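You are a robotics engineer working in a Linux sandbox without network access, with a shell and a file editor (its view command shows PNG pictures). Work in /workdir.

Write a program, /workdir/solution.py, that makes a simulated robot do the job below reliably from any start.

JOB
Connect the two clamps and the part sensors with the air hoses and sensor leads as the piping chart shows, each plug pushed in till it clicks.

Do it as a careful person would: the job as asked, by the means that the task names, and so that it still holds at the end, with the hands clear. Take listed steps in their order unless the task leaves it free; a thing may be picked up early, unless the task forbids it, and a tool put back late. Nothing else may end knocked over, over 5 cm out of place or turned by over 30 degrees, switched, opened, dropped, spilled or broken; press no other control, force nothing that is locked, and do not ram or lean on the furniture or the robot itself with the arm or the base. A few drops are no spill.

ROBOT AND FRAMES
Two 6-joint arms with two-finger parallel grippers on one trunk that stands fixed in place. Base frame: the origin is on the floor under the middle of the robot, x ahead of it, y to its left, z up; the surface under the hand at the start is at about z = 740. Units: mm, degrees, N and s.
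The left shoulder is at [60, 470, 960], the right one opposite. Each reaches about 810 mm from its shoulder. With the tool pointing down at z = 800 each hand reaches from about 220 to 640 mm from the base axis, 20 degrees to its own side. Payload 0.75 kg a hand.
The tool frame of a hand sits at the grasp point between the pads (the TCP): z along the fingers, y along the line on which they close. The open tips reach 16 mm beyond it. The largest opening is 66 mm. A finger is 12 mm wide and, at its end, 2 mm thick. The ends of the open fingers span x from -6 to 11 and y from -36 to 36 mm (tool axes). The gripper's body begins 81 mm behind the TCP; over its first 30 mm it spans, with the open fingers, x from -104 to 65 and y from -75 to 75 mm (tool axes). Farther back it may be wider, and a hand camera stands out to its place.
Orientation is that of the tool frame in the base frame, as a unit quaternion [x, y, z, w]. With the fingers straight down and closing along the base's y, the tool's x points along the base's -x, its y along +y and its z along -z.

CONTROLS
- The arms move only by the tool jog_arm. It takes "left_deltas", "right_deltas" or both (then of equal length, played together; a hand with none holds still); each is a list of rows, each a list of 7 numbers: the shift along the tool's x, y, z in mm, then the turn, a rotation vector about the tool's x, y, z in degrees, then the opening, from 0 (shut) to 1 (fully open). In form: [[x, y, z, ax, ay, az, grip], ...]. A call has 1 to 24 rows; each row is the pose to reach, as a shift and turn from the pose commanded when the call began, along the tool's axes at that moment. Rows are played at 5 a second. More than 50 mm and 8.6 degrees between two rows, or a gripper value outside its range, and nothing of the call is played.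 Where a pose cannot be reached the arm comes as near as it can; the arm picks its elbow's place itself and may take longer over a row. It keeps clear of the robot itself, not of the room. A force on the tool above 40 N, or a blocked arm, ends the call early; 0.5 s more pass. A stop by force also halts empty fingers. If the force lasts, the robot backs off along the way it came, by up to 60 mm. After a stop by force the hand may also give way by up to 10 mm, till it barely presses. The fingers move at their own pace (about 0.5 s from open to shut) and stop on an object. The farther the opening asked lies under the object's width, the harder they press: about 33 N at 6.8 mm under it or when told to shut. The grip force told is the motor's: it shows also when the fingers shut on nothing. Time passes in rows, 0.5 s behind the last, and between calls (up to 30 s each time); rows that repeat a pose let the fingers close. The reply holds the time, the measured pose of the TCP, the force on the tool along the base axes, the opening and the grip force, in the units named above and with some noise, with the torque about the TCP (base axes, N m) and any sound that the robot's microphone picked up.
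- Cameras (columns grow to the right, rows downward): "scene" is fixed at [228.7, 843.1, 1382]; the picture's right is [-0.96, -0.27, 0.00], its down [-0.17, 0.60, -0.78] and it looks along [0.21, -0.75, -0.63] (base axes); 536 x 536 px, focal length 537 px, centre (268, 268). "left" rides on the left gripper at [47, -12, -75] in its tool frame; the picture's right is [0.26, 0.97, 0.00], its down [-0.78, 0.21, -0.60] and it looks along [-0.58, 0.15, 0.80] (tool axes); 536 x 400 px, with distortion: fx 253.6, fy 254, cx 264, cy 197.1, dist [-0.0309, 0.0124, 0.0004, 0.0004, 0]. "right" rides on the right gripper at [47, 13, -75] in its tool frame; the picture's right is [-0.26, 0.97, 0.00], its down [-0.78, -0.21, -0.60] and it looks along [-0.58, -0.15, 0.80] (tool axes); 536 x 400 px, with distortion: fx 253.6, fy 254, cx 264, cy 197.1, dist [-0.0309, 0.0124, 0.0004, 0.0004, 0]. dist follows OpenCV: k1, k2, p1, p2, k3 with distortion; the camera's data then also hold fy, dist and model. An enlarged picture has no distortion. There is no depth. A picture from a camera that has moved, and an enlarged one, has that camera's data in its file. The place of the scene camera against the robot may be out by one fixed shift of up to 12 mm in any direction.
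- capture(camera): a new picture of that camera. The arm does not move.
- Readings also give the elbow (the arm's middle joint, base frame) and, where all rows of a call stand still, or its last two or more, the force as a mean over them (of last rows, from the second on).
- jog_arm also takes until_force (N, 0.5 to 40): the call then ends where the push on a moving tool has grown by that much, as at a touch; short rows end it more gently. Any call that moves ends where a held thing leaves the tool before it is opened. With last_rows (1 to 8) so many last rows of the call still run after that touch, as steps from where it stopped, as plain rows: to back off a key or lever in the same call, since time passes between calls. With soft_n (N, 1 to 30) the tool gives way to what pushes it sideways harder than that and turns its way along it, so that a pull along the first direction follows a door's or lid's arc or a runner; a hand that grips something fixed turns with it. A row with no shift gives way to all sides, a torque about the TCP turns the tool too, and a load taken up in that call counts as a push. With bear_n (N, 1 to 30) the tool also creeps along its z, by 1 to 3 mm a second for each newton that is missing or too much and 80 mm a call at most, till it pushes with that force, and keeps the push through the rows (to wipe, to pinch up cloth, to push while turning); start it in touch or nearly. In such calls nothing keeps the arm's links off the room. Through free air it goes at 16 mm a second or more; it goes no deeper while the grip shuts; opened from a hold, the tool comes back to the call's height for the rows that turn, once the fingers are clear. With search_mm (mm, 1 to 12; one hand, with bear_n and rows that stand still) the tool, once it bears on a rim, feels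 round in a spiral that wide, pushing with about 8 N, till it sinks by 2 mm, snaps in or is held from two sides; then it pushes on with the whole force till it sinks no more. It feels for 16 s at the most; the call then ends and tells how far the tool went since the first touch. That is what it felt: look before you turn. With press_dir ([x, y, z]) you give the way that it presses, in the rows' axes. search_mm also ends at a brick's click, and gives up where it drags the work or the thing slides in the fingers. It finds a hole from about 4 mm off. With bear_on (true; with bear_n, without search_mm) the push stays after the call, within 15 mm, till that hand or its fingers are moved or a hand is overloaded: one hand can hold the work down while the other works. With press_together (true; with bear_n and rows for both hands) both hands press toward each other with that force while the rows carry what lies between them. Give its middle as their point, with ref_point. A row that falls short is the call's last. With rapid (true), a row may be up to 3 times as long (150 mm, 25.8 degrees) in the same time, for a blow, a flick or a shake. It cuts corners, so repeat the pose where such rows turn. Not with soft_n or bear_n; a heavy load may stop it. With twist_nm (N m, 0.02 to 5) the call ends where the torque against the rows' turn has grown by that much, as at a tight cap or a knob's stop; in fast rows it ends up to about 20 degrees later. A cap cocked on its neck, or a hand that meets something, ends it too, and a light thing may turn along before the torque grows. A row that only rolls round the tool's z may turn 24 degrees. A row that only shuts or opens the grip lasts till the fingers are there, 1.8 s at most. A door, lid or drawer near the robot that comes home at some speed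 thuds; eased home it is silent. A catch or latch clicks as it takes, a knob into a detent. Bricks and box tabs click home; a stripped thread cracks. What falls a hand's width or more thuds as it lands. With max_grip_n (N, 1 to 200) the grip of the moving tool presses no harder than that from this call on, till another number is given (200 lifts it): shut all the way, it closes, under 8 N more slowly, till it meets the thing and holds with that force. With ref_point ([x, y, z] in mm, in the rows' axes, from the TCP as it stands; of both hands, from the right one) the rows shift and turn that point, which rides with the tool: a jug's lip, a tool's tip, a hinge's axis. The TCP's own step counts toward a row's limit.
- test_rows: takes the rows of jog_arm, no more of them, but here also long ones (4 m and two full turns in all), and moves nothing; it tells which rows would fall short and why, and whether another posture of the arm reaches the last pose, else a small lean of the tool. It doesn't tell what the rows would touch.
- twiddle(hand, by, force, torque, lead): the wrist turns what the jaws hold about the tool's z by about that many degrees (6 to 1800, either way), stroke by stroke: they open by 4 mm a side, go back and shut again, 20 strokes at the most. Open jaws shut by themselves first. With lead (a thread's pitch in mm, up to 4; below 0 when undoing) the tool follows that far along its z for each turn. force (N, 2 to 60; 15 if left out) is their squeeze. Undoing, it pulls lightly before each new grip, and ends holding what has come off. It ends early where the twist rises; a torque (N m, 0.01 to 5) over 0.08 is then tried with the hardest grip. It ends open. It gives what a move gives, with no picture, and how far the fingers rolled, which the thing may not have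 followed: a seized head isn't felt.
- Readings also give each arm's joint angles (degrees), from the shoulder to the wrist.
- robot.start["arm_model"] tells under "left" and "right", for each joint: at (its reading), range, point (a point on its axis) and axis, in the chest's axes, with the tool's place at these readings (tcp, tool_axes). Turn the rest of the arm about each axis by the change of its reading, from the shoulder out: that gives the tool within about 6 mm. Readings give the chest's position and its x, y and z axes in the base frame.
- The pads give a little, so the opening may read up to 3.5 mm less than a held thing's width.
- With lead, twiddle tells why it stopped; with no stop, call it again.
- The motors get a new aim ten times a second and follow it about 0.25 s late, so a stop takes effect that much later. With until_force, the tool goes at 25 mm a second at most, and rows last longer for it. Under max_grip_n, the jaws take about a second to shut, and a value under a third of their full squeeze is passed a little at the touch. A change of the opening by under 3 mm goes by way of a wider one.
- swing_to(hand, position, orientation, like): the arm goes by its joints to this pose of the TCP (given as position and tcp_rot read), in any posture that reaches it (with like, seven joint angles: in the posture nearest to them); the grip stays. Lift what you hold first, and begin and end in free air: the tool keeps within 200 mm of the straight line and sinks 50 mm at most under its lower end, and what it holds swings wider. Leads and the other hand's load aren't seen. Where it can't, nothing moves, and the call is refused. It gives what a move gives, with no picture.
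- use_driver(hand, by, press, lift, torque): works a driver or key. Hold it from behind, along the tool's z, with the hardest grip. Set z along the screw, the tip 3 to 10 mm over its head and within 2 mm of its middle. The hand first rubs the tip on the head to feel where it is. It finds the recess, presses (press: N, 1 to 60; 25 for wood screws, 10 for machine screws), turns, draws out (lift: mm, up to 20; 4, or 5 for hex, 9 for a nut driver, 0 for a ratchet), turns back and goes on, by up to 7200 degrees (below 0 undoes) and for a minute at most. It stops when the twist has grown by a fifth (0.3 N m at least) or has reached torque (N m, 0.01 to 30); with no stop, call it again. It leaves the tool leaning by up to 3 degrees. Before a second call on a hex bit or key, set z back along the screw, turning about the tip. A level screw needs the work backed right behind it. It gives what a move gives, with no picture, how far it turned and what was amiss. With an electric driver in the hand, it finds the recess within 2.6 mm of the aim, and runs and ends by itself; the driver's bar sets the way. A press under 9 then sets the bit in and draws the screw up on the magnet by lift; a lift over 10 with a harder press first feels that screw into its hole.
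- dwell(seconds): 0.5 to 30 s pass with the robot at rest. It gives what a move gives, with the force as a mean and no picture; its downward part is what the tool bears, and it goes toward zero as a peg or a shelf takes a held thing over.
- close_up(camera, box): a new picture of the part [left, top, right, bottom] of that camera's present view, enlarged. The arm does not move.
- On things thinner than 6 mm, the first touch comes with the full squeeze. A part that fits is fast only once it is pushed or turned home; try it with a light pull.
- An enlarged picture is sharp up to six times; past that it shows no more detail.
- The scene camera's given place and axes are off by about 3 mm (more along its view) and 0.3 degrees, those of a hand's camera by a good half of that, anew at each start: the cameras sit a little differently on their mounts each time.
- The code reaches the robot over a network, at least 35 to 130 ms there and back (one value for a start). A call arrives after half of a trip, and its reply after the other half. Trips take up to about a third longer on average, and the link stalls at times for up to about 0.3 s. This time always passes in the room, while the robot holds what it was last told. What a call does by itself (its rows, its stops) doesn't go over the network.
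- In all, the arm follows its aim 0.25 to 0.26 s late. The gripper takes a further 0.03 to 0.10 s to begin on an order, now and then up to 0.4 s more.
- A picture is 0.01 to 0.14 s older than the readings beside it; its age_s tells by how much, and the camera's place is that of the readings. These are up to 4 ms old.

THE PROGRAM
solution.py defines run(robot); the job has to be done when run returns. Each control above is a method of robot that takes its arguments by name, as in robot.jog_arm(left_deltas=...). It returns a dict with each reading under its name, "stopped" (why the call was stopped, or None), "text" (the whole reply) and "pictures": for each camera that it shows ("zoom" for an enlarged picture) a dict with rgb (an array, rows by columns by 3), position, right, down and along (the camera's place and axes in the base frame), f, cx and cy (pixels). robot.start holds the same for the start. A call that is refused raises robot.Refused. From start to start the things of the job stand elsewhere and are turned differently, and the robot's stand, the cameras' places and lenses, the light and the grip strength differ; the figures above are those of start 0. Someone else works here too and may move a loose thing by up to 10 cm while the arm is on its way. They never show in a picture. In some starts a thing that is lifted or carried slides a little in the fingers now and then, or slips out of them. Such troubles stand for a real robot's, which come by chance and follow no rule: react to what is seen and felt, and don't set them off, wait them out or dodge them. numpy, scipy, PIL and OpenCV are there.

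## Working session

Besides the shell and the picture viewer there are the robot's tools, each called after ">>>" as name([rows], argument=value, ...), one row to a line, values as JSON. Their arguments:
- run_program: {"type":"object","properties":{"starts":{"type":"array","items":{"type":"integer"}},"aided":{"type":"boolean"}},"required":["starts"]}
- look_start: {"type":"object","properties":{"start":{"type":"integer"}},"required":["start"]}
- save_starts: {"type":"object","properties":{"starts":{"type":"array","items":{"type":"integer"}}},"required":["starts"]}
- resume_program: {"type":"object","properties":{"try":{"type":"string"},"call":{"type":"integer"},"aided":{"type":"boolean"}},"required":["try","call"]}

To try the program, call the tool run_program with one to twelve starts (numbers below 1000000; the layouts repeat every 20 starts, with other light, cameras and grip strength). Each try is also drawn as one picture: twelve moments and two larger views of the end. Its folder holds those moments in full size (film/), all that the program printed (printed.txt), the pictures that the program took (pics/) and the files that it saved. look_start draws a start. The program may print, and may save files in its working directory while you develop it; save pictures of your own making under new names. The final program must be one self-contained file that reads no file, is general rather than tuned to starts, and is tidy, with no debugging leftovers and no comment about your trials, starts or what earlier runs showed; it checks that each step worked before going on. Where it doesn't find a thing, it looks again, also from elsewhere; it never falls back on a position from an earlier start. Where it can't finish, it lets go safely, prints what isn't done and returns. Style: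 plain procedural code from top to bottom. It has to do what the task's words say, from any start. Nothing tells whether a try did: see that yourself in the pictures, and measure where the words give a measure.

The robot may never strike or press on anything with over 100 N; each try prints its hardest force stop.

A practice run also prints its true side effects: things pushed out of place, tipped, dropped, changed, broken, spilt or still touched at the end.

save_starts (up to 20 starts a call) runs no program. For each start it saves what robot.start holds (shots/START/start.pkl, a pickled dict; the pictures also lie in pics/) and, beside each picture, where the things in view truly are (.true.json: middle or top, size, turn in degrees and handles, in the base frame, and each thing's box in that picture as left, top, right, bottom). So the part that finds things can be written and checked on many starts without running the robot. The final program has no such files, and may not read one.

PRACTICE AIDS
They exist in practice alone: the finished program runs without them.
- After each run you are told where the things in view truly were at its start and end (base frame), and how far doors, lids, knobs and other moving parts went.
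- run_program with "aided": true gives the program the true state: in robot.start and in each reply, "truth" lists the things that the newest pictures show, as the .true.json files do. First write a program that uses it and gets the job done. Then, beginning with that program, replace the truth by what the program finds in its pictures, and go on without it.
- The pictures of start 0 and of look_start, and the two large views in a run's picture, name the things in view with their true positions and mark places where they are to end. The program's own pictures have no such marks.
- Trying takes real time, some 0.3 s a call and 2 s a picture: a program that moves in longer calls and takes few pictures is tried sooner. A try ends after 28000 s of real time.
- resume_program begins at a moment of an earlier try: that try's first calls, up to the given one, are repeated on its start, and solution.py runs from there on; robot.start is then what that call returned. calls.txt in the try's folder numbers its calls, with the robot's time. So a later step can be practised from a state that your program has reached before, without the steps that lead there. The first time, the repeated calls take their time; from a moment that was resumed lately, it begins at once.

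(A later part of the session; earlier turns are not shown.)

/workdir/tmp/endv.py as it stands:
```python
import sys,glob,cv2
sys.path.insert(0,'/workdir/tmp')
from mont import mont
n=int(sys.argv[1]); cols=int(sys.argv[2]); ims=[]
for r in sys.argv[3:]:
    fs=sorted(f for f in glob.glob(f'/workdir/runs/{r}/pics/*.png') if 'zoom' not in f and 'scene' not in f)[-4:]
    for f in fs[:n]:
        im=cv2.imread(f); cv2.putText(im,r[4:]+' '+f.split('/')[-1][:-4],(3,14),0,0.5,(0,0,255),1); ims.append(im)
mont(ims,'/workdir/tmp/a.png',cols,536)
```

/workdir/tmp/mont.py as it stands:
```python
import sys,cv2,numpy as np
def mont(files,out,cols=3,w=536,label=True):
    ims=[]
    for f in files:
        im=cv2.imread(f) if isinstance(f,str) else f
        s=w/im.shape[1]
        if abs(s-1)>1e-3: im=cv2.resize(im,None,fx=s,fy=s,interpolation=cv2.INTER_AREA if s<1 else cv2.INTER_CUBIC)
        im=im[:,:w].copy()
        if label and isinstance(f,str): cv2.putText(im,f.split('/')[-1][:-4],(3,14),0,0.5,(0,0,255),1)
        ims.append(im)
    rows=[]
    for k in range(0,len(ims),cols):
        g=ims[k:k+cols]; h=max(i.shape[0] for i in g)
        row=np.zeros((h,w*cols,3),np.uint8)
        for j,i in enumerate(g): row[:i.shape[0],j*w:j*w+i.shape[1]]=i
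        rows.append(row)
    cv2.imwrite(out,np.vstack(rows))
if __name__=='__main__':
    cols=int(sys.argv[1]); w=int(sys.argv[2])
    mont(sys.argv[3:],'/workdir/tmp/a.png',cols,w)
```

View /workdir/tmp/e1.png

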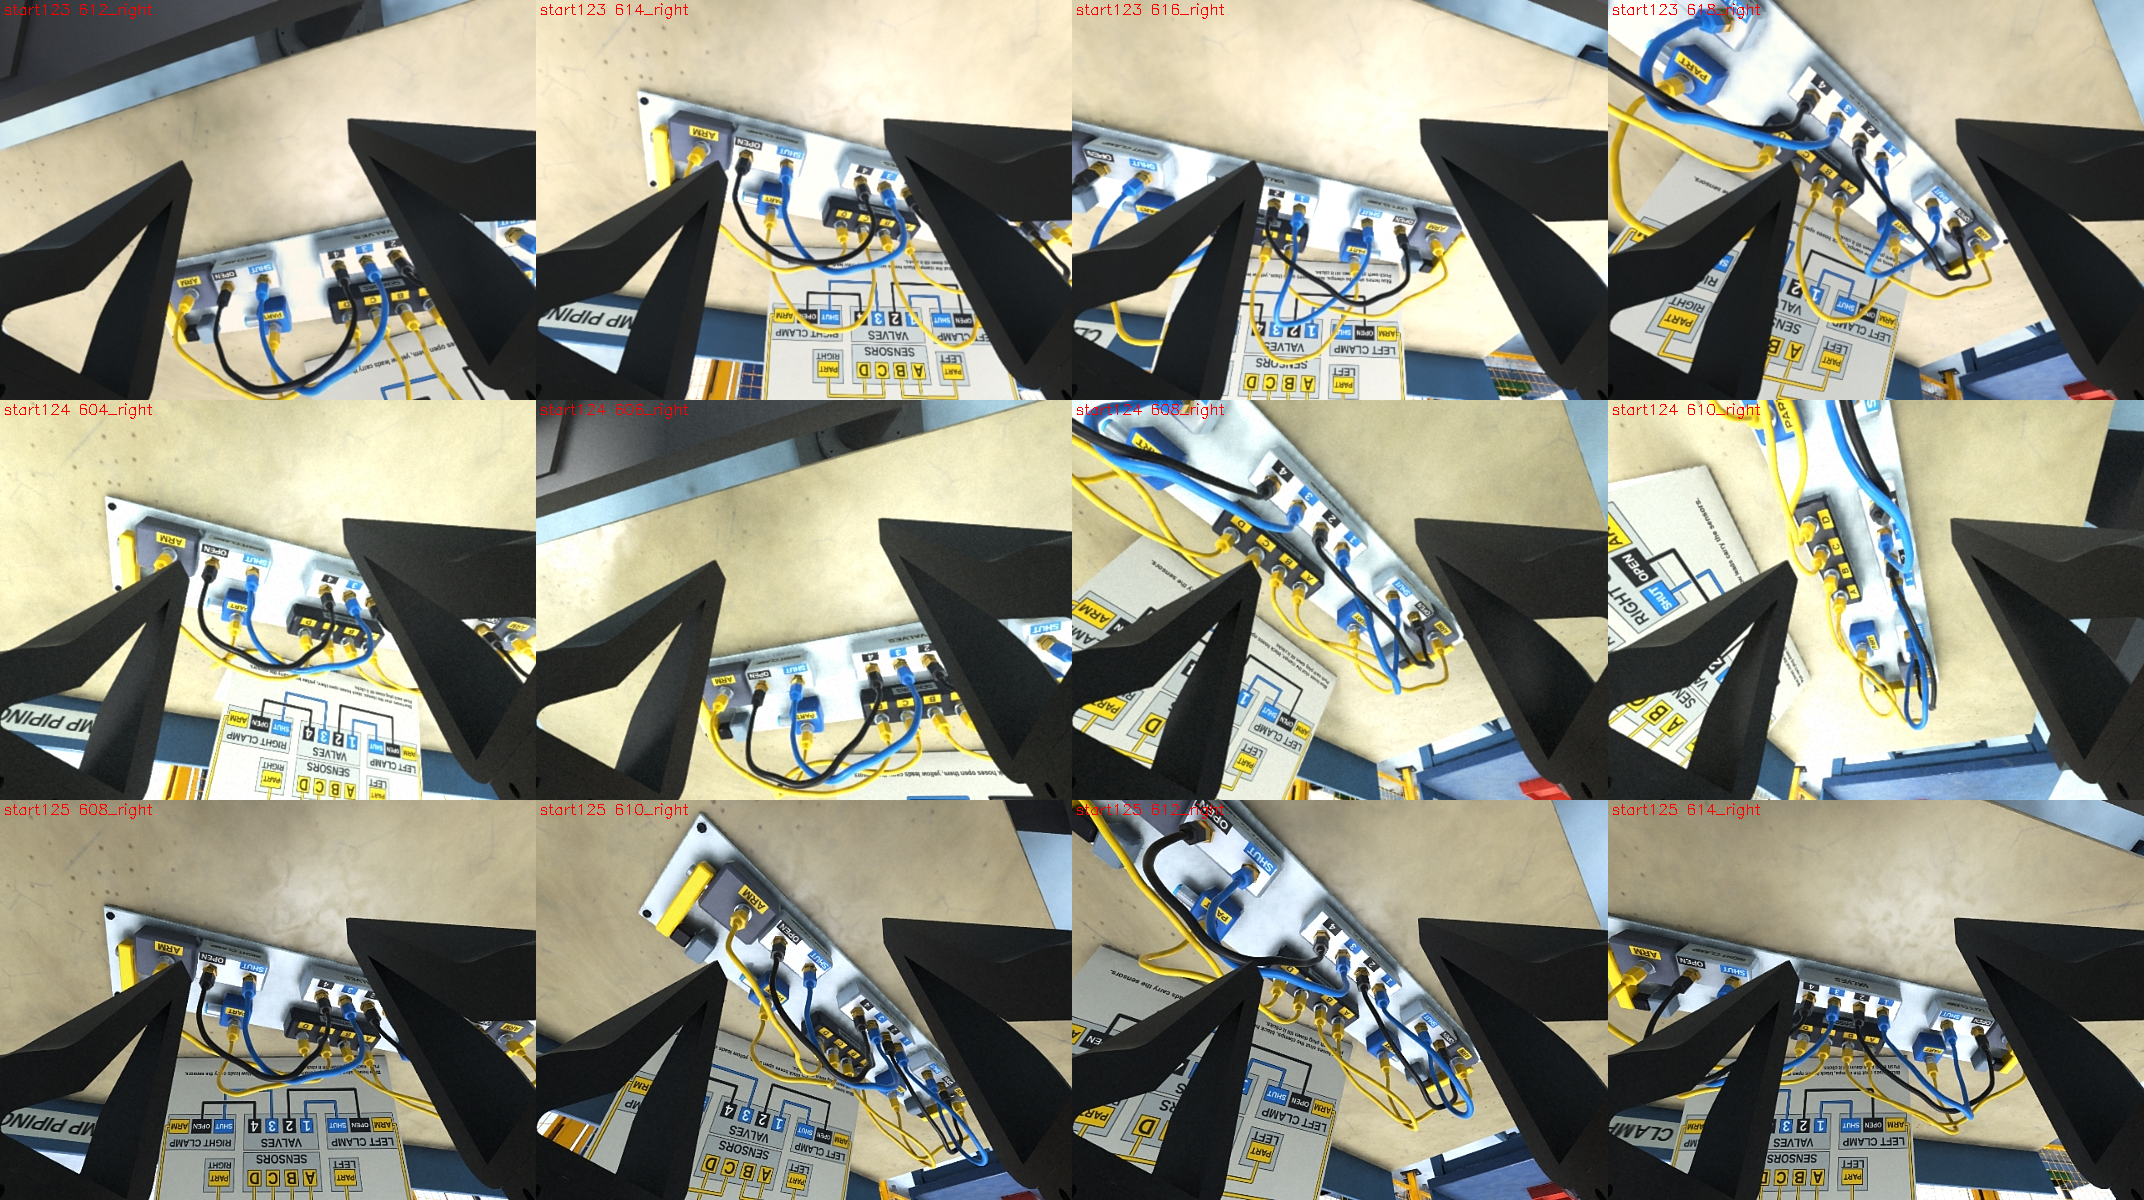

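View /workdir/tmp/e2.png

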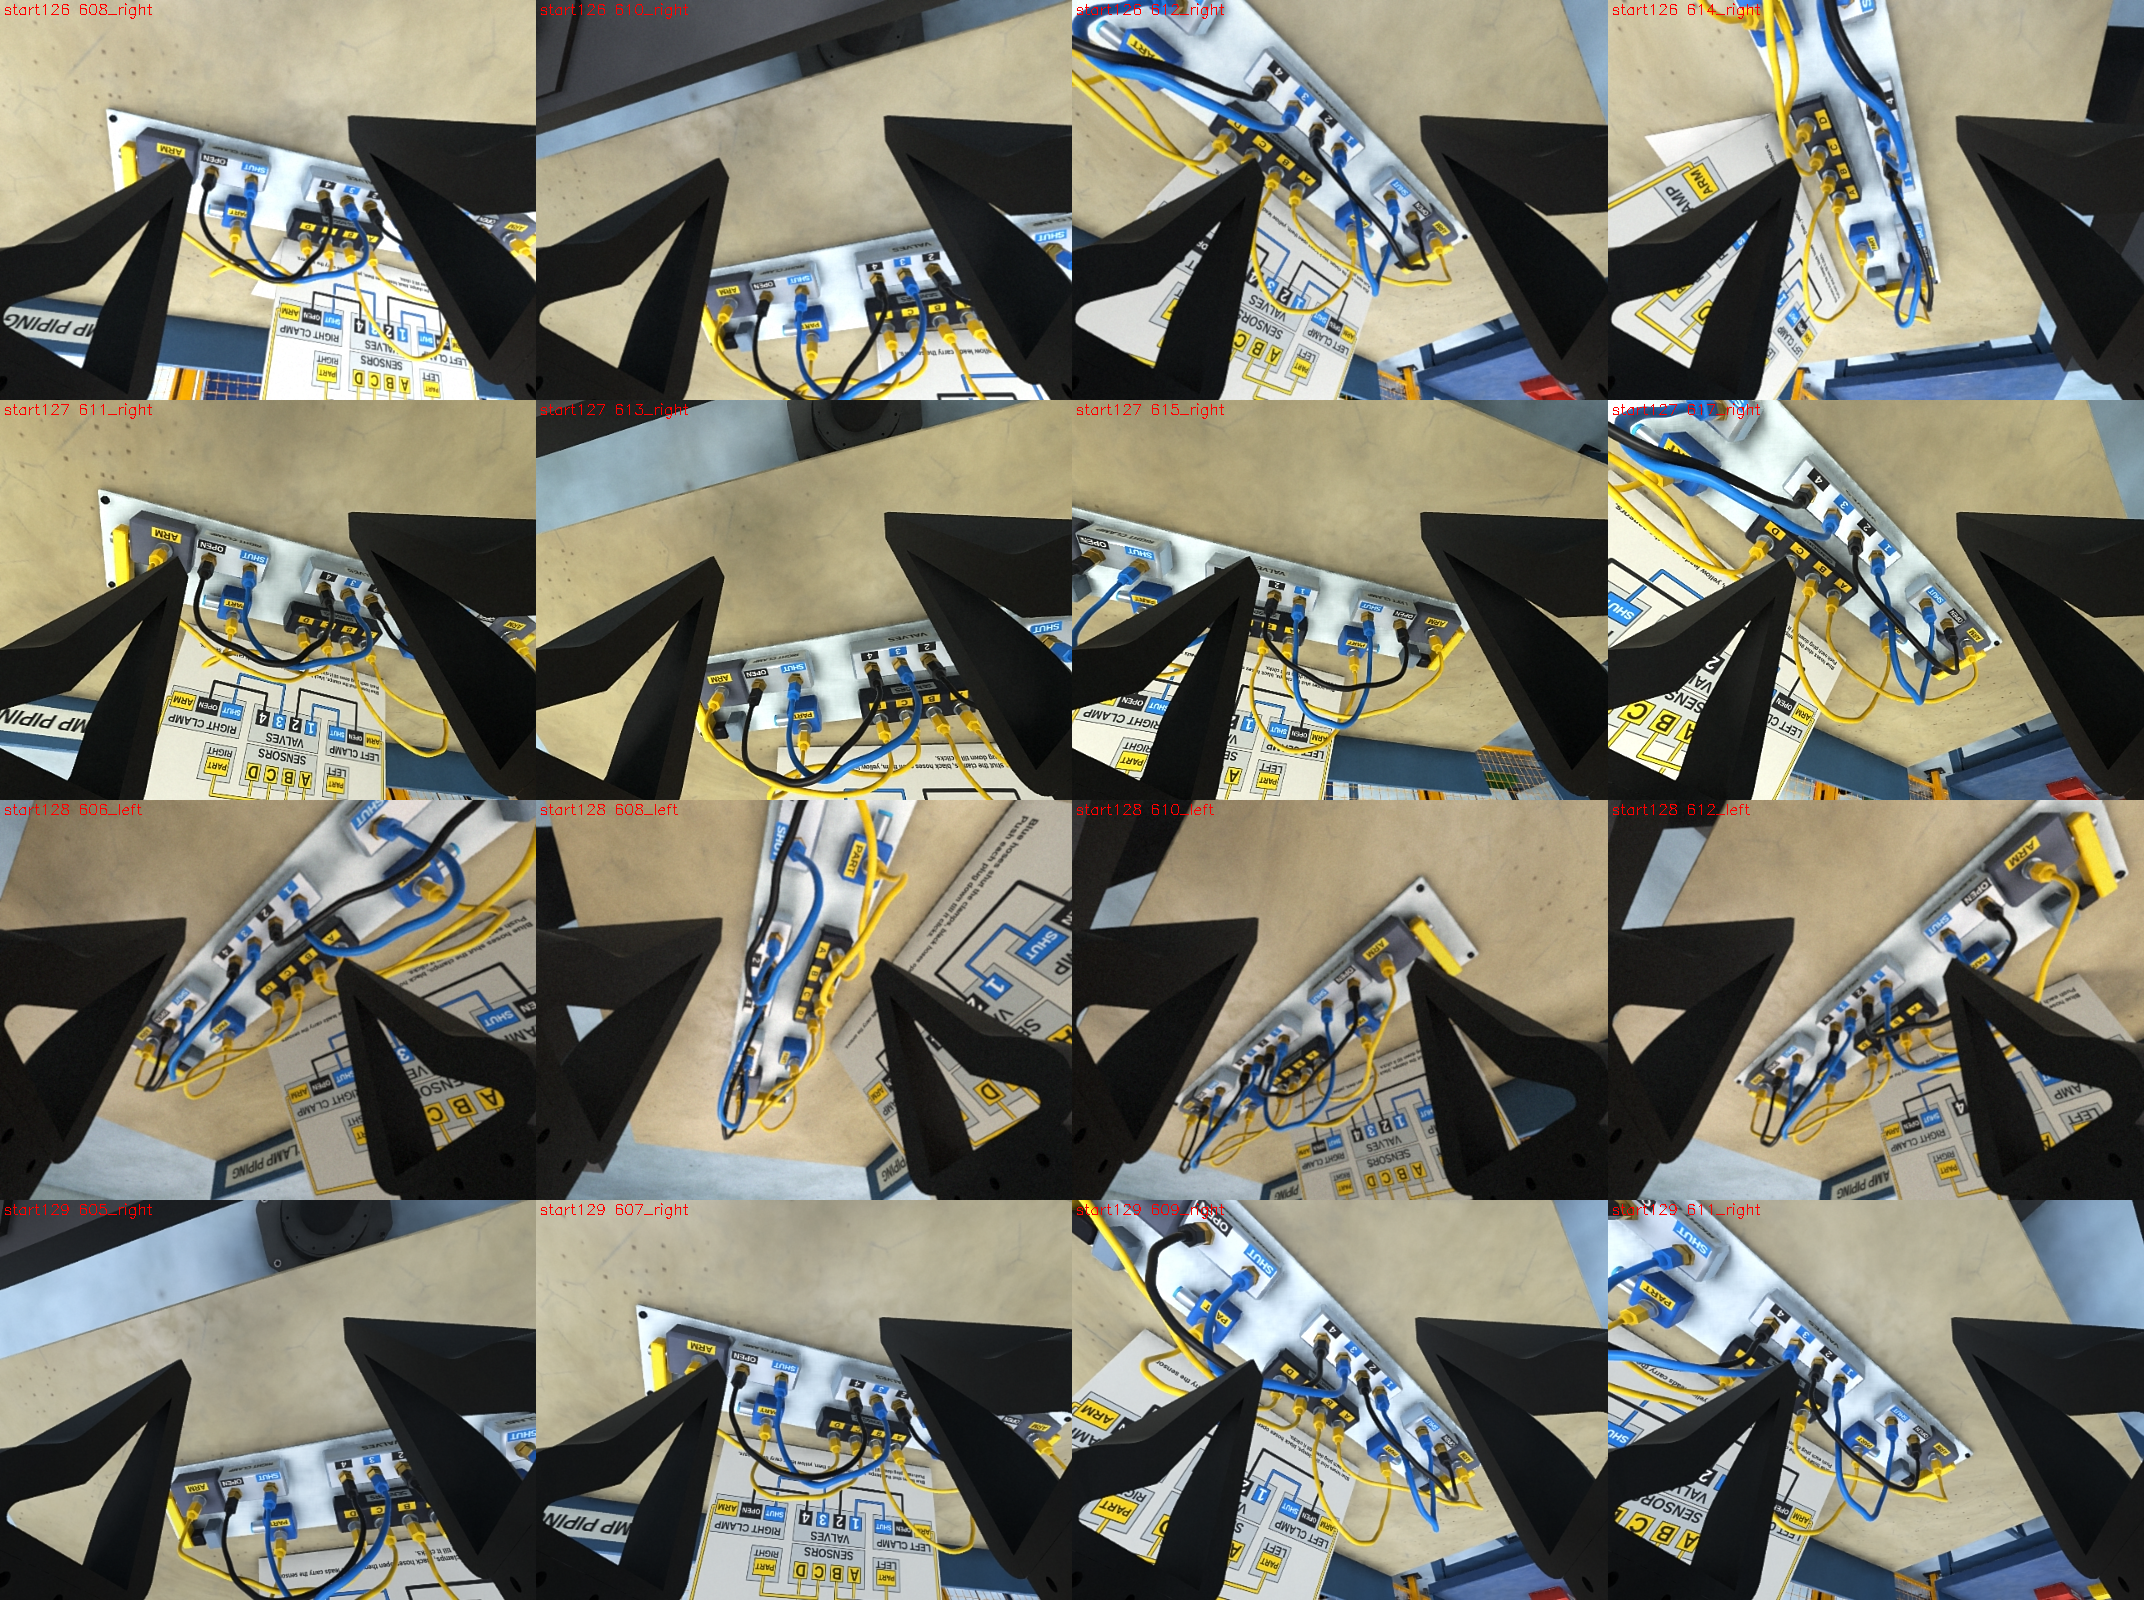

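>>> run_program(starts=[130,131,132,133,134,135,136,137,138,139])

```text
start 130: the program ran to its end; ended at 948 s after 582 calls; force stops 0; side effects: none; picture: runs/033_start130/film.png
truly, at the start (base frame, mm): blue air hose middle [285.0, 162.0, 744.0]; blue hose plug middle [285.0, 337.0, 748.0], turned -79.0 degrees; blue hose plug middle [285.0, -13.0, 748.0], turned -118.0 degrees; black air hose middle [407.0, 251.0, 744.0]; black hose plug middle [403.0, 426.0, 748.0], turned -126.0 degrees; black hose plug middle [411.0, 76.0, 748.0], turned -70.0 degrees; yellow sensor lead middle [381.0, 173.0, 744.0]; yellow sensor plug middle [370.0, 352.0, 748.0], turned -102.0 degrees; yellow sensor plug middle [392.0, -6.0, 748.0], turned -70.0 degrees; yellow sensor lead middle [430.0, 170.0, 744.0]; yellow sensor plug middle [421.0, 349.0, 748.0], turned -103.0 degrees; yellow sensor plug middle [439.0, -9.0, 748.0], turned -70.0 degrees; blue air hose middle [303.0, -294.0, 744.0]; blue hose plug middle [308.0, -119.0, 748.0], turned -81.0 degrees; blue hose plug middle [297.0, -469.0, 748.0], turned -120.0 degrees; black air hose middle [353.0, -272.0, 744.0]
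truly, at the end (base frame, mm): blue air hose middle [532.0, 55.0, 893.0]; blue hose plug middle [522.0, 107.0, 801.0], turned -12.0 degrees; blue hose plug middle [522.0, 4.0, 801.0], turned 118.0 degrees; black air hose middle [524.0, 63.0, 884.0]; black hose plug middle [522.0, 160.0, 801.0], turned -8.0 degrees; black hose plug middle [522.0, -32.0, 801.0], turned 176.0 degrees; yellow sensor lead middle [584.0, 56.0, 887.0]; yellow sensor plug middle [602.0, -32.0, 803.0], turned 105.0 degrees; yellow sensor plug middle [602.0, 112.0, 803.0], turned 173.0 degrees; yellow sensor lead middle [557.0, 114.0, 878.0]; yellow sensor plug middle [602.0, 4.0, 803.0], turned 67.0 degrees; yellow sensor plug middle [522.0, 215.0, 803.0], turned -172.0 degrees; blue air hose middle [517.0, -141.0, 891.0]; blue hose plug middle [522.0, -207.0, 801.0], turned 5.0 degrees; blue hose plug middle [522.0, -68.0, 801.0], turned 43.0 degrees; black air hose middle [518.0, -185.0, 890.0]
All eight lines are connected.

start 131: the program ran to its end; ended at 1066 s after 595 calls; force stops 0; side effects: none; picture: runs/033_start131/film.png
truly, at the start (base frame, mm): blue air hose middle [302.0, 214.0, 744.0]; blue hose plug middle [311.0, 388.0, 748.0], turned -82.0 degrees; blue hose plug middle [294.0, 39.0, 748.0], turned -121.0 degrees; black air hose middle [343.0, 186.0, 744.0]; black hose plug middle [347.0, 361.0, 748.0], turned -129.0 degrees; black hose plug middle [339.0, 11.0, 748.0], turned -73.0 degrees; yellow sensor lead middle [382.0, 194.0, 744.0]; yellow sensor plug middle [390.0, 373.0, 748.0], turned -108.0 degrees; yellow sensor plug middle [374.0, 16.0, 748.0], turned -76.0 degrees; yellow sensor lead middle [432.0, 209.0, 744.0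]; yellow sensor plug middle [430.0, 388.0, 748.0], turned -105.0 degrees; yellow sensor plug middle [435.0, 30.0, 748.0], turned -72.0 degrees; blue air hose middle [298.0, -247.0, 744.0]; blue hose plug middle [290.0, -72.0, 748.0], turned -76.0 degrees; blue hose plug middle [307.0, -421.0, 748.0], turned -115.0 degrees; black air hose middle [354.0, -242.0, 744.0]
truly, at the end (base frame, mm): blue air hose middle [511.0, 59.0, 892.0]; blue hose plug middle [522.0, 4.0, 801.0], turned 126.0 degrees; blue hose plug middle [522.0, 107.0, 801.0], turned 172.0 degrees; black air hose middle [524.0, 68.0, 884.0]; black hose plug middle [522.0, -32.0, 801.0], turned 83.0 degrees; black hose plug middle [522.0, 160.0, 801.0], turned -177.0 degrees; yellow sensor lead middle [551.0, 112.0, 876.0]; yellow sensor plug middle [602.0, 4.0, 803.0], turned 56.0 degrees; yellow sensor plug middle [522.0, 215.0, 803.0], turned -165.0 degrees; yellow sensor lead middle [589.0, 70.0, 867.0]; yellow sensor plug middle [602.0, -32.0, 803.0], turned 3.0 degrees; yellow sensor plug middle [603.0, 112.0, 803.0], turned -170.0 degrees; blue air hose middle [527.0, -134.0, 891.0]; blue hose plug middle [522.0, -68.0, 801.0], turned 105.0 degrees; blue hose plug middle [522.0, -207.0, 801.0], turned -179.0 degrees; black air hose middle [528.0, -182.0, 890.0]
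right SHUT to 3: the plug has slipped out of the fingers
right OPEN to 4: the right arm was stopped: stopped in row 9 (right hand): the held thing left the tool; the commanded pose is now the measured one
All eight lines are connected.

start 132: the program ran to its end; ended at 982 s after 586 calls; force stops 0; side effects: none; picture: runs/033_start132/film.png
truly, at the start (base frame, mm): blue air hose middle [312.0, 175.0, 744.0]; blue hose plug middle [307.0, 350.0, 748.0], turned -77.0 degrees; blue hose plug middle [316.0, 0.0, 748.0], turned -117.0 degrees; black air hose middle [353.0, 172.0, 744.0]; black hose plug middle [353.0, 347.0, 748.0], turned -126.0 degrees; black hose plug middle [353.0, -3.0, 748.0], turned -74.0 degrees; yellow sensor lead middle [471.0, 236.0, 744.0]; yellow sensor plug middle [485.0, 414.0, 748.0], turned -110.0 degrees; yellow sensor plug middle [456.0, 57.0, 748.0], turned -78.0 degrees; yellow sensor lead middle [427.0, 218.0, 744.0]; yellow sensor plug middle [437.0, 397.0, 748.0], turned -109.0 degrees; yellow sensor plug middle [418.0, 40.0, 748.0], turned -76.0 degrees; blue air hose middle [316.0, -340.0, 744.0]; blue hose plug middle [310.0, -165.0, 748.0], turned -77.0 degrees; blue hose plug middle [323.0, -515.0, 748.0], turned -116.0 degrees; black air hose middle [278.0, -217.0, 744.0]
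truly, at the end (base frame, mm): blue air hose middle [530.0, 56.0, 894.0]; blue hose plug middle [522.0, 107.0, 801.0], turned 0.0 degrees; blue hose plug middle [522.0, 4.0, 801.0], turned 147.0 degrees; black air hose middle [522.0, 67.0, 884.0]; black hose plug middle [522.0, -32.0, 801.0], turned 92.0 degrees; black hose plug middle [522.0, 160.0, 801.0], turned -171.0 degrees; yellow sensor lead middle [569.0, 113.0, 878.0]; yellow sensor plug middle [602.0, 4.0, 803.0], turned 9.0 degrees; yellow sensor plug middle [522.0, 215.0, 803.0], turned -157.0 degrees; yellow sensor lead middle [587.0, 54.0, 890.0]; yellow sensor plug middle [601.0, -32.0, 803.0], turned 70.0 degrees; yellow sensor plug middle [602.0, 112.0, 803.0], turned 180.0 degrees; blue air hose middle [519.0, -141.0, 891.0]; blue hose plug middle [522.0, -207.0, 801.0], turned 9.0 degrees; blue hose plug middle [522.0, -68.0, 801.0], turned 85.0 degrees; black air hose middle [520.0, -184.0, 890.0]
All eight lines are connected.

start 133: the program ran to its end; ended at 931 s after 573 calls; force stops 0; side effects: none; picture: runs/033_start133/film.png
truly, at the start (base frame, mm): blue air hose middle [255.0, 187.0, 744.0]; blue hose plug middle [252.0, 362.0, 748.0], turned -78.0 degrees; blue hose plug middle [258.0, 12.0, 748.0], turned -117.0 degrees; black air hose middle [328.0, 245.0, 744.0]; black hose plug middle [360.0, 417.0, 748.0], turned -138.0 degrees; black hose plug middle [296.0, 73.0, 748.0], turned -82.0 degrees; yellow sensor lead middle [416.0, 233.0, 744.0]; yellow sensor plug middle [421.0, 412.0, 748.0], turned -112.0 degrees; yellow sensor plug middle [406.0, 55.0, 748.0], turned -83.0 degrees; yellow sensor lead middle [406.0, 140.0, 746.0]; yellow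 sensor plug middle [375.0, 316.0, 748.0], turned -59.0 degrees; yellow sensor plug middle [424.0, -38.0, 748.0], turned 136.0 degrees; blue air hose middle [247.0, -259.0, 744.0]; blue hose plug middle [253.0, -84.0, 748.0], turned -81.0 degrees; blue hose plug middle [242.0, -434.0, 748.0], turned -120.0 degrees; black air hose middle [311.0, -335.0, 744.0]
truly, at the end (base frame, mm): blue air hose middle [478.0, 55.0, 893.0]; blue hose plug middle [472.0, 4.0, 801.0], turned 110.0 degrees; blue hose plug middle [472.0, 107.0, 801.0], turned 153.0 degrees; black air hose middle [466.0, 66.0, 884.0]; black hose plug middle [472.0, -32.0, 801.0], turned 90.0 degrees; black hose plug middle [472.0, 159.0, 801.0], turned 171.0 degrees; yellow sensor lead middle [522.0, 114.0, 878.0]; yellow sensor plug middle [552.0, 4.0, 803.0], turned 17.0 degrees; yellow sensor plug middle [472.0, 215.0, 803.0], turned -170.0 degrees; yellow sensor lead middle [566.0, 35.0, 893.0]; yellow sensor plug middle [552.0, 112.0, 803.0], turned -2.0 degrees; yellow sensor plug middle [552.0, -32.0, 803.0], turned 125.0 degrees; blue air hose middle [468.0, -138.0, 891.0]; blue hose plug middle [472.0, -207.0, 801.0], turned 34.0 degrees; blue hose plug middle [472.0, -68.0, 801.0], turned 39.0 degrees; black air hose middle [471.0, -183.0, 890.0]
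right OPEN to 4: the black plug does not show where it was seen
All eight lines are connected.

start 134: the program ran to its end; ended at 946 s after 565 calls; force stops 0; side effects: none; picture: runs/033_start134/film.png
truly, at the start (base frame, mm): blue air hose middle [373.0, 241.0, 746.0]; blue hose plug middle [432.0, 406.0, 748.0], turned -17.0 degrees; blue hose plug middle [286.0, 91.0, 748.0], turned 145.0 degrees; black air hose middle [383.0, 255.0, 751.0]; black hose plug middle [412.0, 424.0, 748.0], turned -3.0 degrees; black hose plug middle [301.0, 105.0, 763.0], turned 138.0 degrees; yellow sensor lead middle [356.0, 176.0, 744.0]; yellow sensor plug middle [325.0, 352.0, 748.0], turned -91.0 degrees; yellow sensor plug middle [391.0, 1.0, 748.0], turned -55.0 degrees; yellow sensor lead middle [457.0, 191.0, 744.0]; yellow sensor plug middle [474.0, 369.0, 748.0], turned -111.0 degrees; yellow sensor plug middle [439.0, 13.0, 748.0], turned -79.0 degrees; blue air hose middle [310.0, -341.0, 744.0]; blue hose plug middle [311.0, -166.0, 748.0], turned -79.0 degrees; blue hose plug middle [309.0, -516.0, 748.0], turned -118.0 degrees; black air hose middle [336.0, -265.0, 744.0]
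truly, at the end (base frame, mm): blue air hose middle [535.0, 35.0, 878.0]; blue hose plug middle [522.0, 107.0, 801.0], turned 121.0 degrees; black air hose middle [536.0, 49.0, 878.0]; black hose plug middle [522.0, -32.0, 801.0], turned -161.0 degrees; black hose plug middle [522.0, 160.0, 801.0], turned 63.0 degrees; yellow sensor lead middle [557.0, 114.0, 877.0]; yellow sensor plug middle [602.0, 4.0, 803.0], turned 43.0 degrees; yellow sensor plug middle [522.0, 215.0, 803.0], turned -170.0 degrees; yellow sensor lead middle [591.0, 55.0, 890.0]; yellow sensor plug middle [602.0, -32.0, 803.0], turned 46.0 degrees; yellow sensor plug middle [602.0, 112.0, 803.0], turned 180.0 degrees; blue air hose middle [521.0, -142.0, 891.0]; blue hose plug middle [522.0, -207.0, 801.0], turned 1.0 degrees; blue hose plug middle [522.0, -68.0, 801.0], turned 99.0 degrees; black air hose middle [518.0, -186.0, 890.0]; black hose plug middle [522.0, -260.0, 801.0], turned 1.0 degrees
All eight lines are connected.

start 135: the program ran to its end; ended at 951 s after 558 calls; force stops 0; side effects: none; picture: runs/033_start135/film.png
truly, at the start (base frame, mm): blue air hose middle [294.0, 247.0, 744.0]; blue hose plug middle [287.0, 422.0, 748.0], turned -77.0 degrees; blue hose plug middle [301.0, 72.0, 748.0], turned -116.0 degrees; black air hose middle [338.0, 279.0, 744.0]; black hose plug middle [325.0, 454.0, 748.0], turned 151.0 degrees; black hose plug middle [348.0, 104.0, 748.0], turned 71.0 degrees; yellow sensor lead middle [370.0, 284.0, 745.0]; yellow sensor plug middle [382.0, 457.0, 748.0], turned 164.0 degrees; yellow sensor plug middle [433.0, 124.0, 748.0], turned 37.0 degrees; yellow sensor lead middle [398.0, 192.0, 746.0];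 yellow sensor plug middle [446.0, 364.0, 748.0], turned -6.0 degrees; yellow sensor plug middle [346.0, 21.0, 748.0], turned -124.0 degrees; blue air hose middle [288.0, -213.0, 744.0]; blue hose plug middle [281.0, -38.0, 748.0], turned -77.0 degrees; blue hose plug middle [295.0, -388.0, 748.0], turned -116.0 degrees; black air hose middle [358.0, -237.0, 744.0]
truly, at the end (base frame, mm): blue air hose middle [523.0, 159.0, 894.0]; blue hose plug middle [522.0, 104.0, 801.0], turned 119.0 degrees; blue hose plug middle [523.0, 207.0, 801.0], turned 179.0 degrees; black air hose middle [513.0, 168.0, 883.0]; black hose plug middle [522.0, 68.0, 801.0], turned 111.0 degrees; black hose plug middle [522.0, 260.0, 801.0], turned 179.0 degrees; yellow sensor lead middle [562.0, 212.0, 876.0]; yellow sensor plug middle [602.0, 104.0, 803.0], turned -4.0 degrees; yellow sensor plug middle [522.0, 315.0, 803.0], turned -99.0 degrees; yellow sensor lead middle [591.0, 151.0, 892.0]; yellow sensor plug middle [602.0, 68.0, 803.0], turned 51.0 degrees; yellow sensor plug middle [602.0, 212.0, 803.0], turned -170.0 degrees; blue air hose middle [517.0, -44.0, 890.0]; blue hose plug middle [522.0, -107.0, 801.0], turned -2.0 degrees; blue hose plug middle [522.0, 32.0, 801.0], turned 88.0 degrees; black air hose middle [517.0, -85.0, 890.0]
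All eight lines are connected.

start 136: the program ran to its end; ended at 942 s after 561 calls; force stops 0; side effects: none; picture: runs/033_start136/film.png
truly, at the start (base frame, mm): blue air hose middle [288.0, 125.0, 744.0]; blue hose plug middle [285.0, 300.0, 748.0], turned -78.0 degrees; blue hose plug middle [291.0, -50.0, 748.0], turned -117.0 degrees; black air hose middle [345.0, 97.0, 744.0]; black hose plug middle [350.0, 272.0, 748.0], turned -129.0 degrees; black hose plug middle [341.0, -78.0, 748.0], turned -73.0 degrees; yellow sensor lead middle [473.0, 214.0, 744.0]; yellow sensor plug middle [472.0, 393.0, 748.0], turned -105.0 degrees; yellow sensor plug middle [474.0, 35.0, 748.0], turned -73.0 degrees; yellow sensor lead middle [436.0, 142.0, 744.0]; yellow sensor plug middle [444.0, 321.0, 748.0], turned -108.0 degrees; yellow sensor plug middle [427.0, -37.0, 748.0], turned -76.0 degrees; blue air hose middle [289.0, -333.0, 744.0]; blue hose plug middle [282.0, -158.0, 748.0], turned -76.0 degrees; blue hose plug middle [297.0, -508.0, 748.0], turned -116.0 degrees; black air hose middle [353.0, -322.0, 744.0]
truly, at the end (base frame, mm): blue air hose middle [530.0, 3.0, 893.0]; blue hose plug middle [522.0, -46.0, 801.0], turned 124.0 degrees; blue hose plug middle [522.0, 57.0, 801.0], turned 173.0 degrees; black air hose middle [517.0, 11.0, 883.0]; black hose plug middle [522.0, 110.0, 801.0], turned 0.0 degrees; black hose plug middle [522.0, -82.0, 801.0], turned 88.0 degrees; yellow sensor lead middle [607.0, -11.0, 895.0]; yellow sensor plug middle [602.0, 62.0, 803.0], turned -1.0 degrees; yellow sensor plug middle [602.0, -82.0, 803.0], turned 147.0 degrees; yellow sensor lead middle [579.0, 63.0, 873.0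]; yellow sensor plug middle [602.0, -46.0, 803.0], turned -25.0 degrees; yellow sensor plug middle [522.0, 165.0, 803.0], turned -170.0 degrees; blue air hose middle [516.0, -193.0, 890.0]; blue hose plug middle [522.0, -257.0, 801.0], turned -1.0 degrees; blue hose plug middle [522.0, -118.0, 801.0], turned 64.0 degrees; black air hose middle [517.0, -236.0, 890.0]
All eight lines are connected.

start 137: the program ran to its end; ended at 951 s after 565 calls; force stops 0; side effects: none; picture: runs/033_start137/film.png
truly, at the start (base frame, mm): blue air hose middle [366.0, 251.0, 746.0]; blue hose plug middle [306.0, 416.0, 748.0], turned 106.0 degrees; blue hose plug middle [420.0, 85.0, 749.0], turned -72.0 degrees; black air hose middle [295.0, 135.0, 744.0]; black hose plug middle [297.0, 310.0, 748.0], turned 52.0 degrees; black hose plug middle [295.0, -40.0, 748.0], turned -80.0 degrees; yellow sensor lead middle [328.0, 140.0, 748.0]; yellow sensor plug middle [290.0, 314.0, 764.0], turned 103.0 degrees; yellow sensor plug middle [349.0, -37.0, 748.0], turned 23.0 degrees; yellow sensor lead middle [395.0, 175.0, 744.0]; yellow sensor plug middle [402.0, 354.0, 748.0], turned -116.0 degrees; yellow sensor plug middle [389.0, -4.0, 748.0], turned 87.0 degrees; blue air hose middle [238.0, -301.0, 744.0]; blue hose plug middle [227.0, -127.0, 748.0], turned -75.0 degrees; blue hose plug middle [248.0, -476.0, 748.0], turned -115.0 degrees; black air hose middle [281.0, -319.0, 744.0]
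truly, at the end (base frame, mm): blue air hose middle [478.0, 4.0, 894.0]; blue hose plug middle [472.0, 57.0, 801.0], turned -2.0 degrees; blue hose plug middle [472.0, -46.0, 801.0], turned 91.0 degrees; black air hose middle [471.0, 16.0, 884.0]; black hose plug middle [472.0, -82.0, 801.0], turned 81.0 degrees; black hose plug middle [472.0, 110.0, 801.0], turned -171.0 degrees; yellow sensor lead middle [502.0, 61.0, 878.0]; yellow sensor plug middle [552.0, -46.0, 803.0], turned 70.0 degrees; yellow sensor plug middle [472.0, 165.0, 803.0], turned -169.0 degrees; yellow sensor lead middle [537.0, 24.0, 871.0]; yellow sensor plug middle [551.0, -81.0, 804.0], turned 61.0 degrees; yellow sensor plug middle [552.0, 62.0, 803.0], turned -176.0 degrees; blue air hose middle [467.0, -191.0, 890.0]; blue hose plug middle [472.0, -257.0, 801.0], turned 16.0 degrees; blue hose plug middle [472.0, -118.0, 801.0], turned 41.0 degrees; black air hose middle [468.0, -235.0, 890.0]
All eight lines are connected.

start 138: the program ran to its end; ended at 986 s after 609 calls; force stops 0; side effects: none; picture: runs/033_start138/film.png
truly, at the start (base frame, mm): blue air hose middle [389.0, 282.0, 744.0]; blue hose plug middle [408.0, 456.0, 748.0], turned 90.0 degrees; blue hose plug middle [371.0, 108.0, 748.0], turned 105.0 degrees; black air hose middle [358.0, 150.0, 744.0]; black hose plug middle [360.0, 325.0, 748.0], turned 127.0 degrees; black hose plug middle [358.0, -26.0, 748.0], turned 83.0 degrees; yellow sensor lead middle [467.0, 234.0, 744.0]; yellow sensor plug middle [471.0, 413.0, 748.0], turned -107.0 degrees; yellow sensor plug middle [463.0, 55.0, 748.0], turned -74.0 degrees; yellow sensor lead middle [426.0, 176.0, 744.0];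 yellow sensor plug middle [428.0, 355.0, 748.0], turned -106.0 degrees; yellow sensor plug middle [423.0, -3.0, 748.0], turned -74.0 degrees; blue air hose middle [299.0, -264.0, 744.0]; blue hose plug middle [286.0, -90.0, 748.0], turned -75.0 degrees; blue hose plug middle [311.0, -439.0, 748.0], turned -114.0 degrees; black air hose middle [429.0, -349.0, 746.0]
truly, at the end (base frame, mm): blue air hose middle [528.0, 55.0, 894.0]; blue hose plug middle [522.0, 107.0, 801.0], turned 0.0 degrees; blue hose plug middle [522.0, 4.0, 801.0], turned 98.0 degrees; black air hose middle [520.0, 68.0, 884.0]; black hose plug middle [522.0, -32.0, 801.0], turned 90.0 degrees; black hose plug middle [522.0, 160.0, 801.0], turned -172.0 degrees; yellow sensor lead middle [570.0, 112.0, 876.0]; yellow sensor plug middle [602.0, 4.0, 803.0], turned -17.0 degrees; yellow sensor plug middle [522.0, 215.0, 803.0], turned -161.0 degrees; yellow sensor lead middle [587.0, 57.0, 888.0]; yellow sensor plug middle [602.0, -32.0, 803.0], turned 50.0 degrees; yellow sensor plug middle [602.0, 112.0, 803.0], turned -167.0 degrees; blue air hose middle [518.0, -143.0, 890.0]; blue hose plug middle [522.0, -207.0, 801.0], turned 6.0 degrees; blue hose plug middle [522.0, -68.0, 801.0], turned 103.0 degrees; black air hose middle [518.0, -185.0, 890.0]
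left ARM to A: the plug does not show in the fingers
All eight lines are connected.

start 139: the program ran to its end; ended at 942 s after 562 calls; force stops 0; side effects: none; picture: runs/033_start139/film.png
truly, at the start (base frame, mm): blue air hose middle [245.0, 109.0, 744.0]; blue hose plug middle [230.0, 284.0, 748.0], turned -74.0 degrees; blue hose plug middle [260.0, -65.0, 748.0], turned -113.0 degrees; black air hose middle [307.0, 107.0, 744.0]; black hose plug middle [306.0, 282.0, 748.0], turned -127.0 degrees; black hose plug middle [307.0, -68.0, 748.0], turned -72.0 degrees; yellow sensor lead middle [344.0, 71.0, 744.0]; yellow sensor plug middle [344.0, 250.0, 748.0], turned -106.0 degrees; yellow sensor plug middle [344.0, -108.0, 748.0], turned -73.0 degrees; yellow sensor lead middle [406.0, 59.0, 744.0]; yellow sensor plug middle [431.0, 236.0, 748.0], turned -114.0 degrees; yellow sensor plug middle [380.0, -119.0, 748.0], turned -81.0 degrees; blue air hose middle [255.0, -416.0, 744.0]; blue hose plug middle [253.0, -241.0, 748.0], turned -78.0 degrees; blue hose plug middle [257.0, -591.0, 748.0], turned -117.0 degrees; black air hose middle [280.0, -323.0, 744.0]
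truly, at the end (base frame, mm): blue air hose middle [480.0, -43.0, 894.0]; blue hose plug middle [472.0, -95.0, 801.0], turned 115.0 degrees; blue hose plug middle [472.0, 7.0, 801.0], turned 152.0 degrees; black air hose middle [467.0, -38.0, 883.0]; black hose plug middle [472.0, 60.0, 801.0], turned 3.0 degrees; black hose plug middle [472.0, -132.0, 801.0], turned 87.0 degrees; yellow sensor lead middle [520.0, 10.0, 879.0]; yellow sensor plug middle [472.0, 115.0, 803.0], turned 2.0 degrees; yellow sensor plug middle [552.0, -96.0, 803.0], turned 143.0 degrees; yellow sensor lead middle [558.0, -65.0, 894.0]; yellow sensor plug middle [552.0, 12.0, 803.0], turned -14.0 degrees; yellow sensor plug middle [552.0, -132.0, 803.0], turned 93.0 degrees; blue air hose middle [470.0, -238.0, 891.0]; blue hose plug middle [472.0, -307.0, 801.0], turned 28.0 degrees; blue hose plug middle [472.0, -168.0, 801.0], turned 48.0 degrees; black air hose middle [470.0, -285.0, 890.0]
All eight lines are connected.
```

```bash
cd /workdir; timeout 200 python3 tmp/endv.py 4 4 033_start130 033_start131 033_start132; cp tmp/a.png tmp/e1.png;  timeout 200 python3 tmp/endv.py 4 4 033_start133 033_start134 033_start135; cp tmp/a.png tmp/e2.png; timeout 200 python3 tmp/endv.py 4 4 033_start136 033_start137 033_start138 033_start139; cp tmp/a.png tmp/e3.png
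```

```text
(no output)
```

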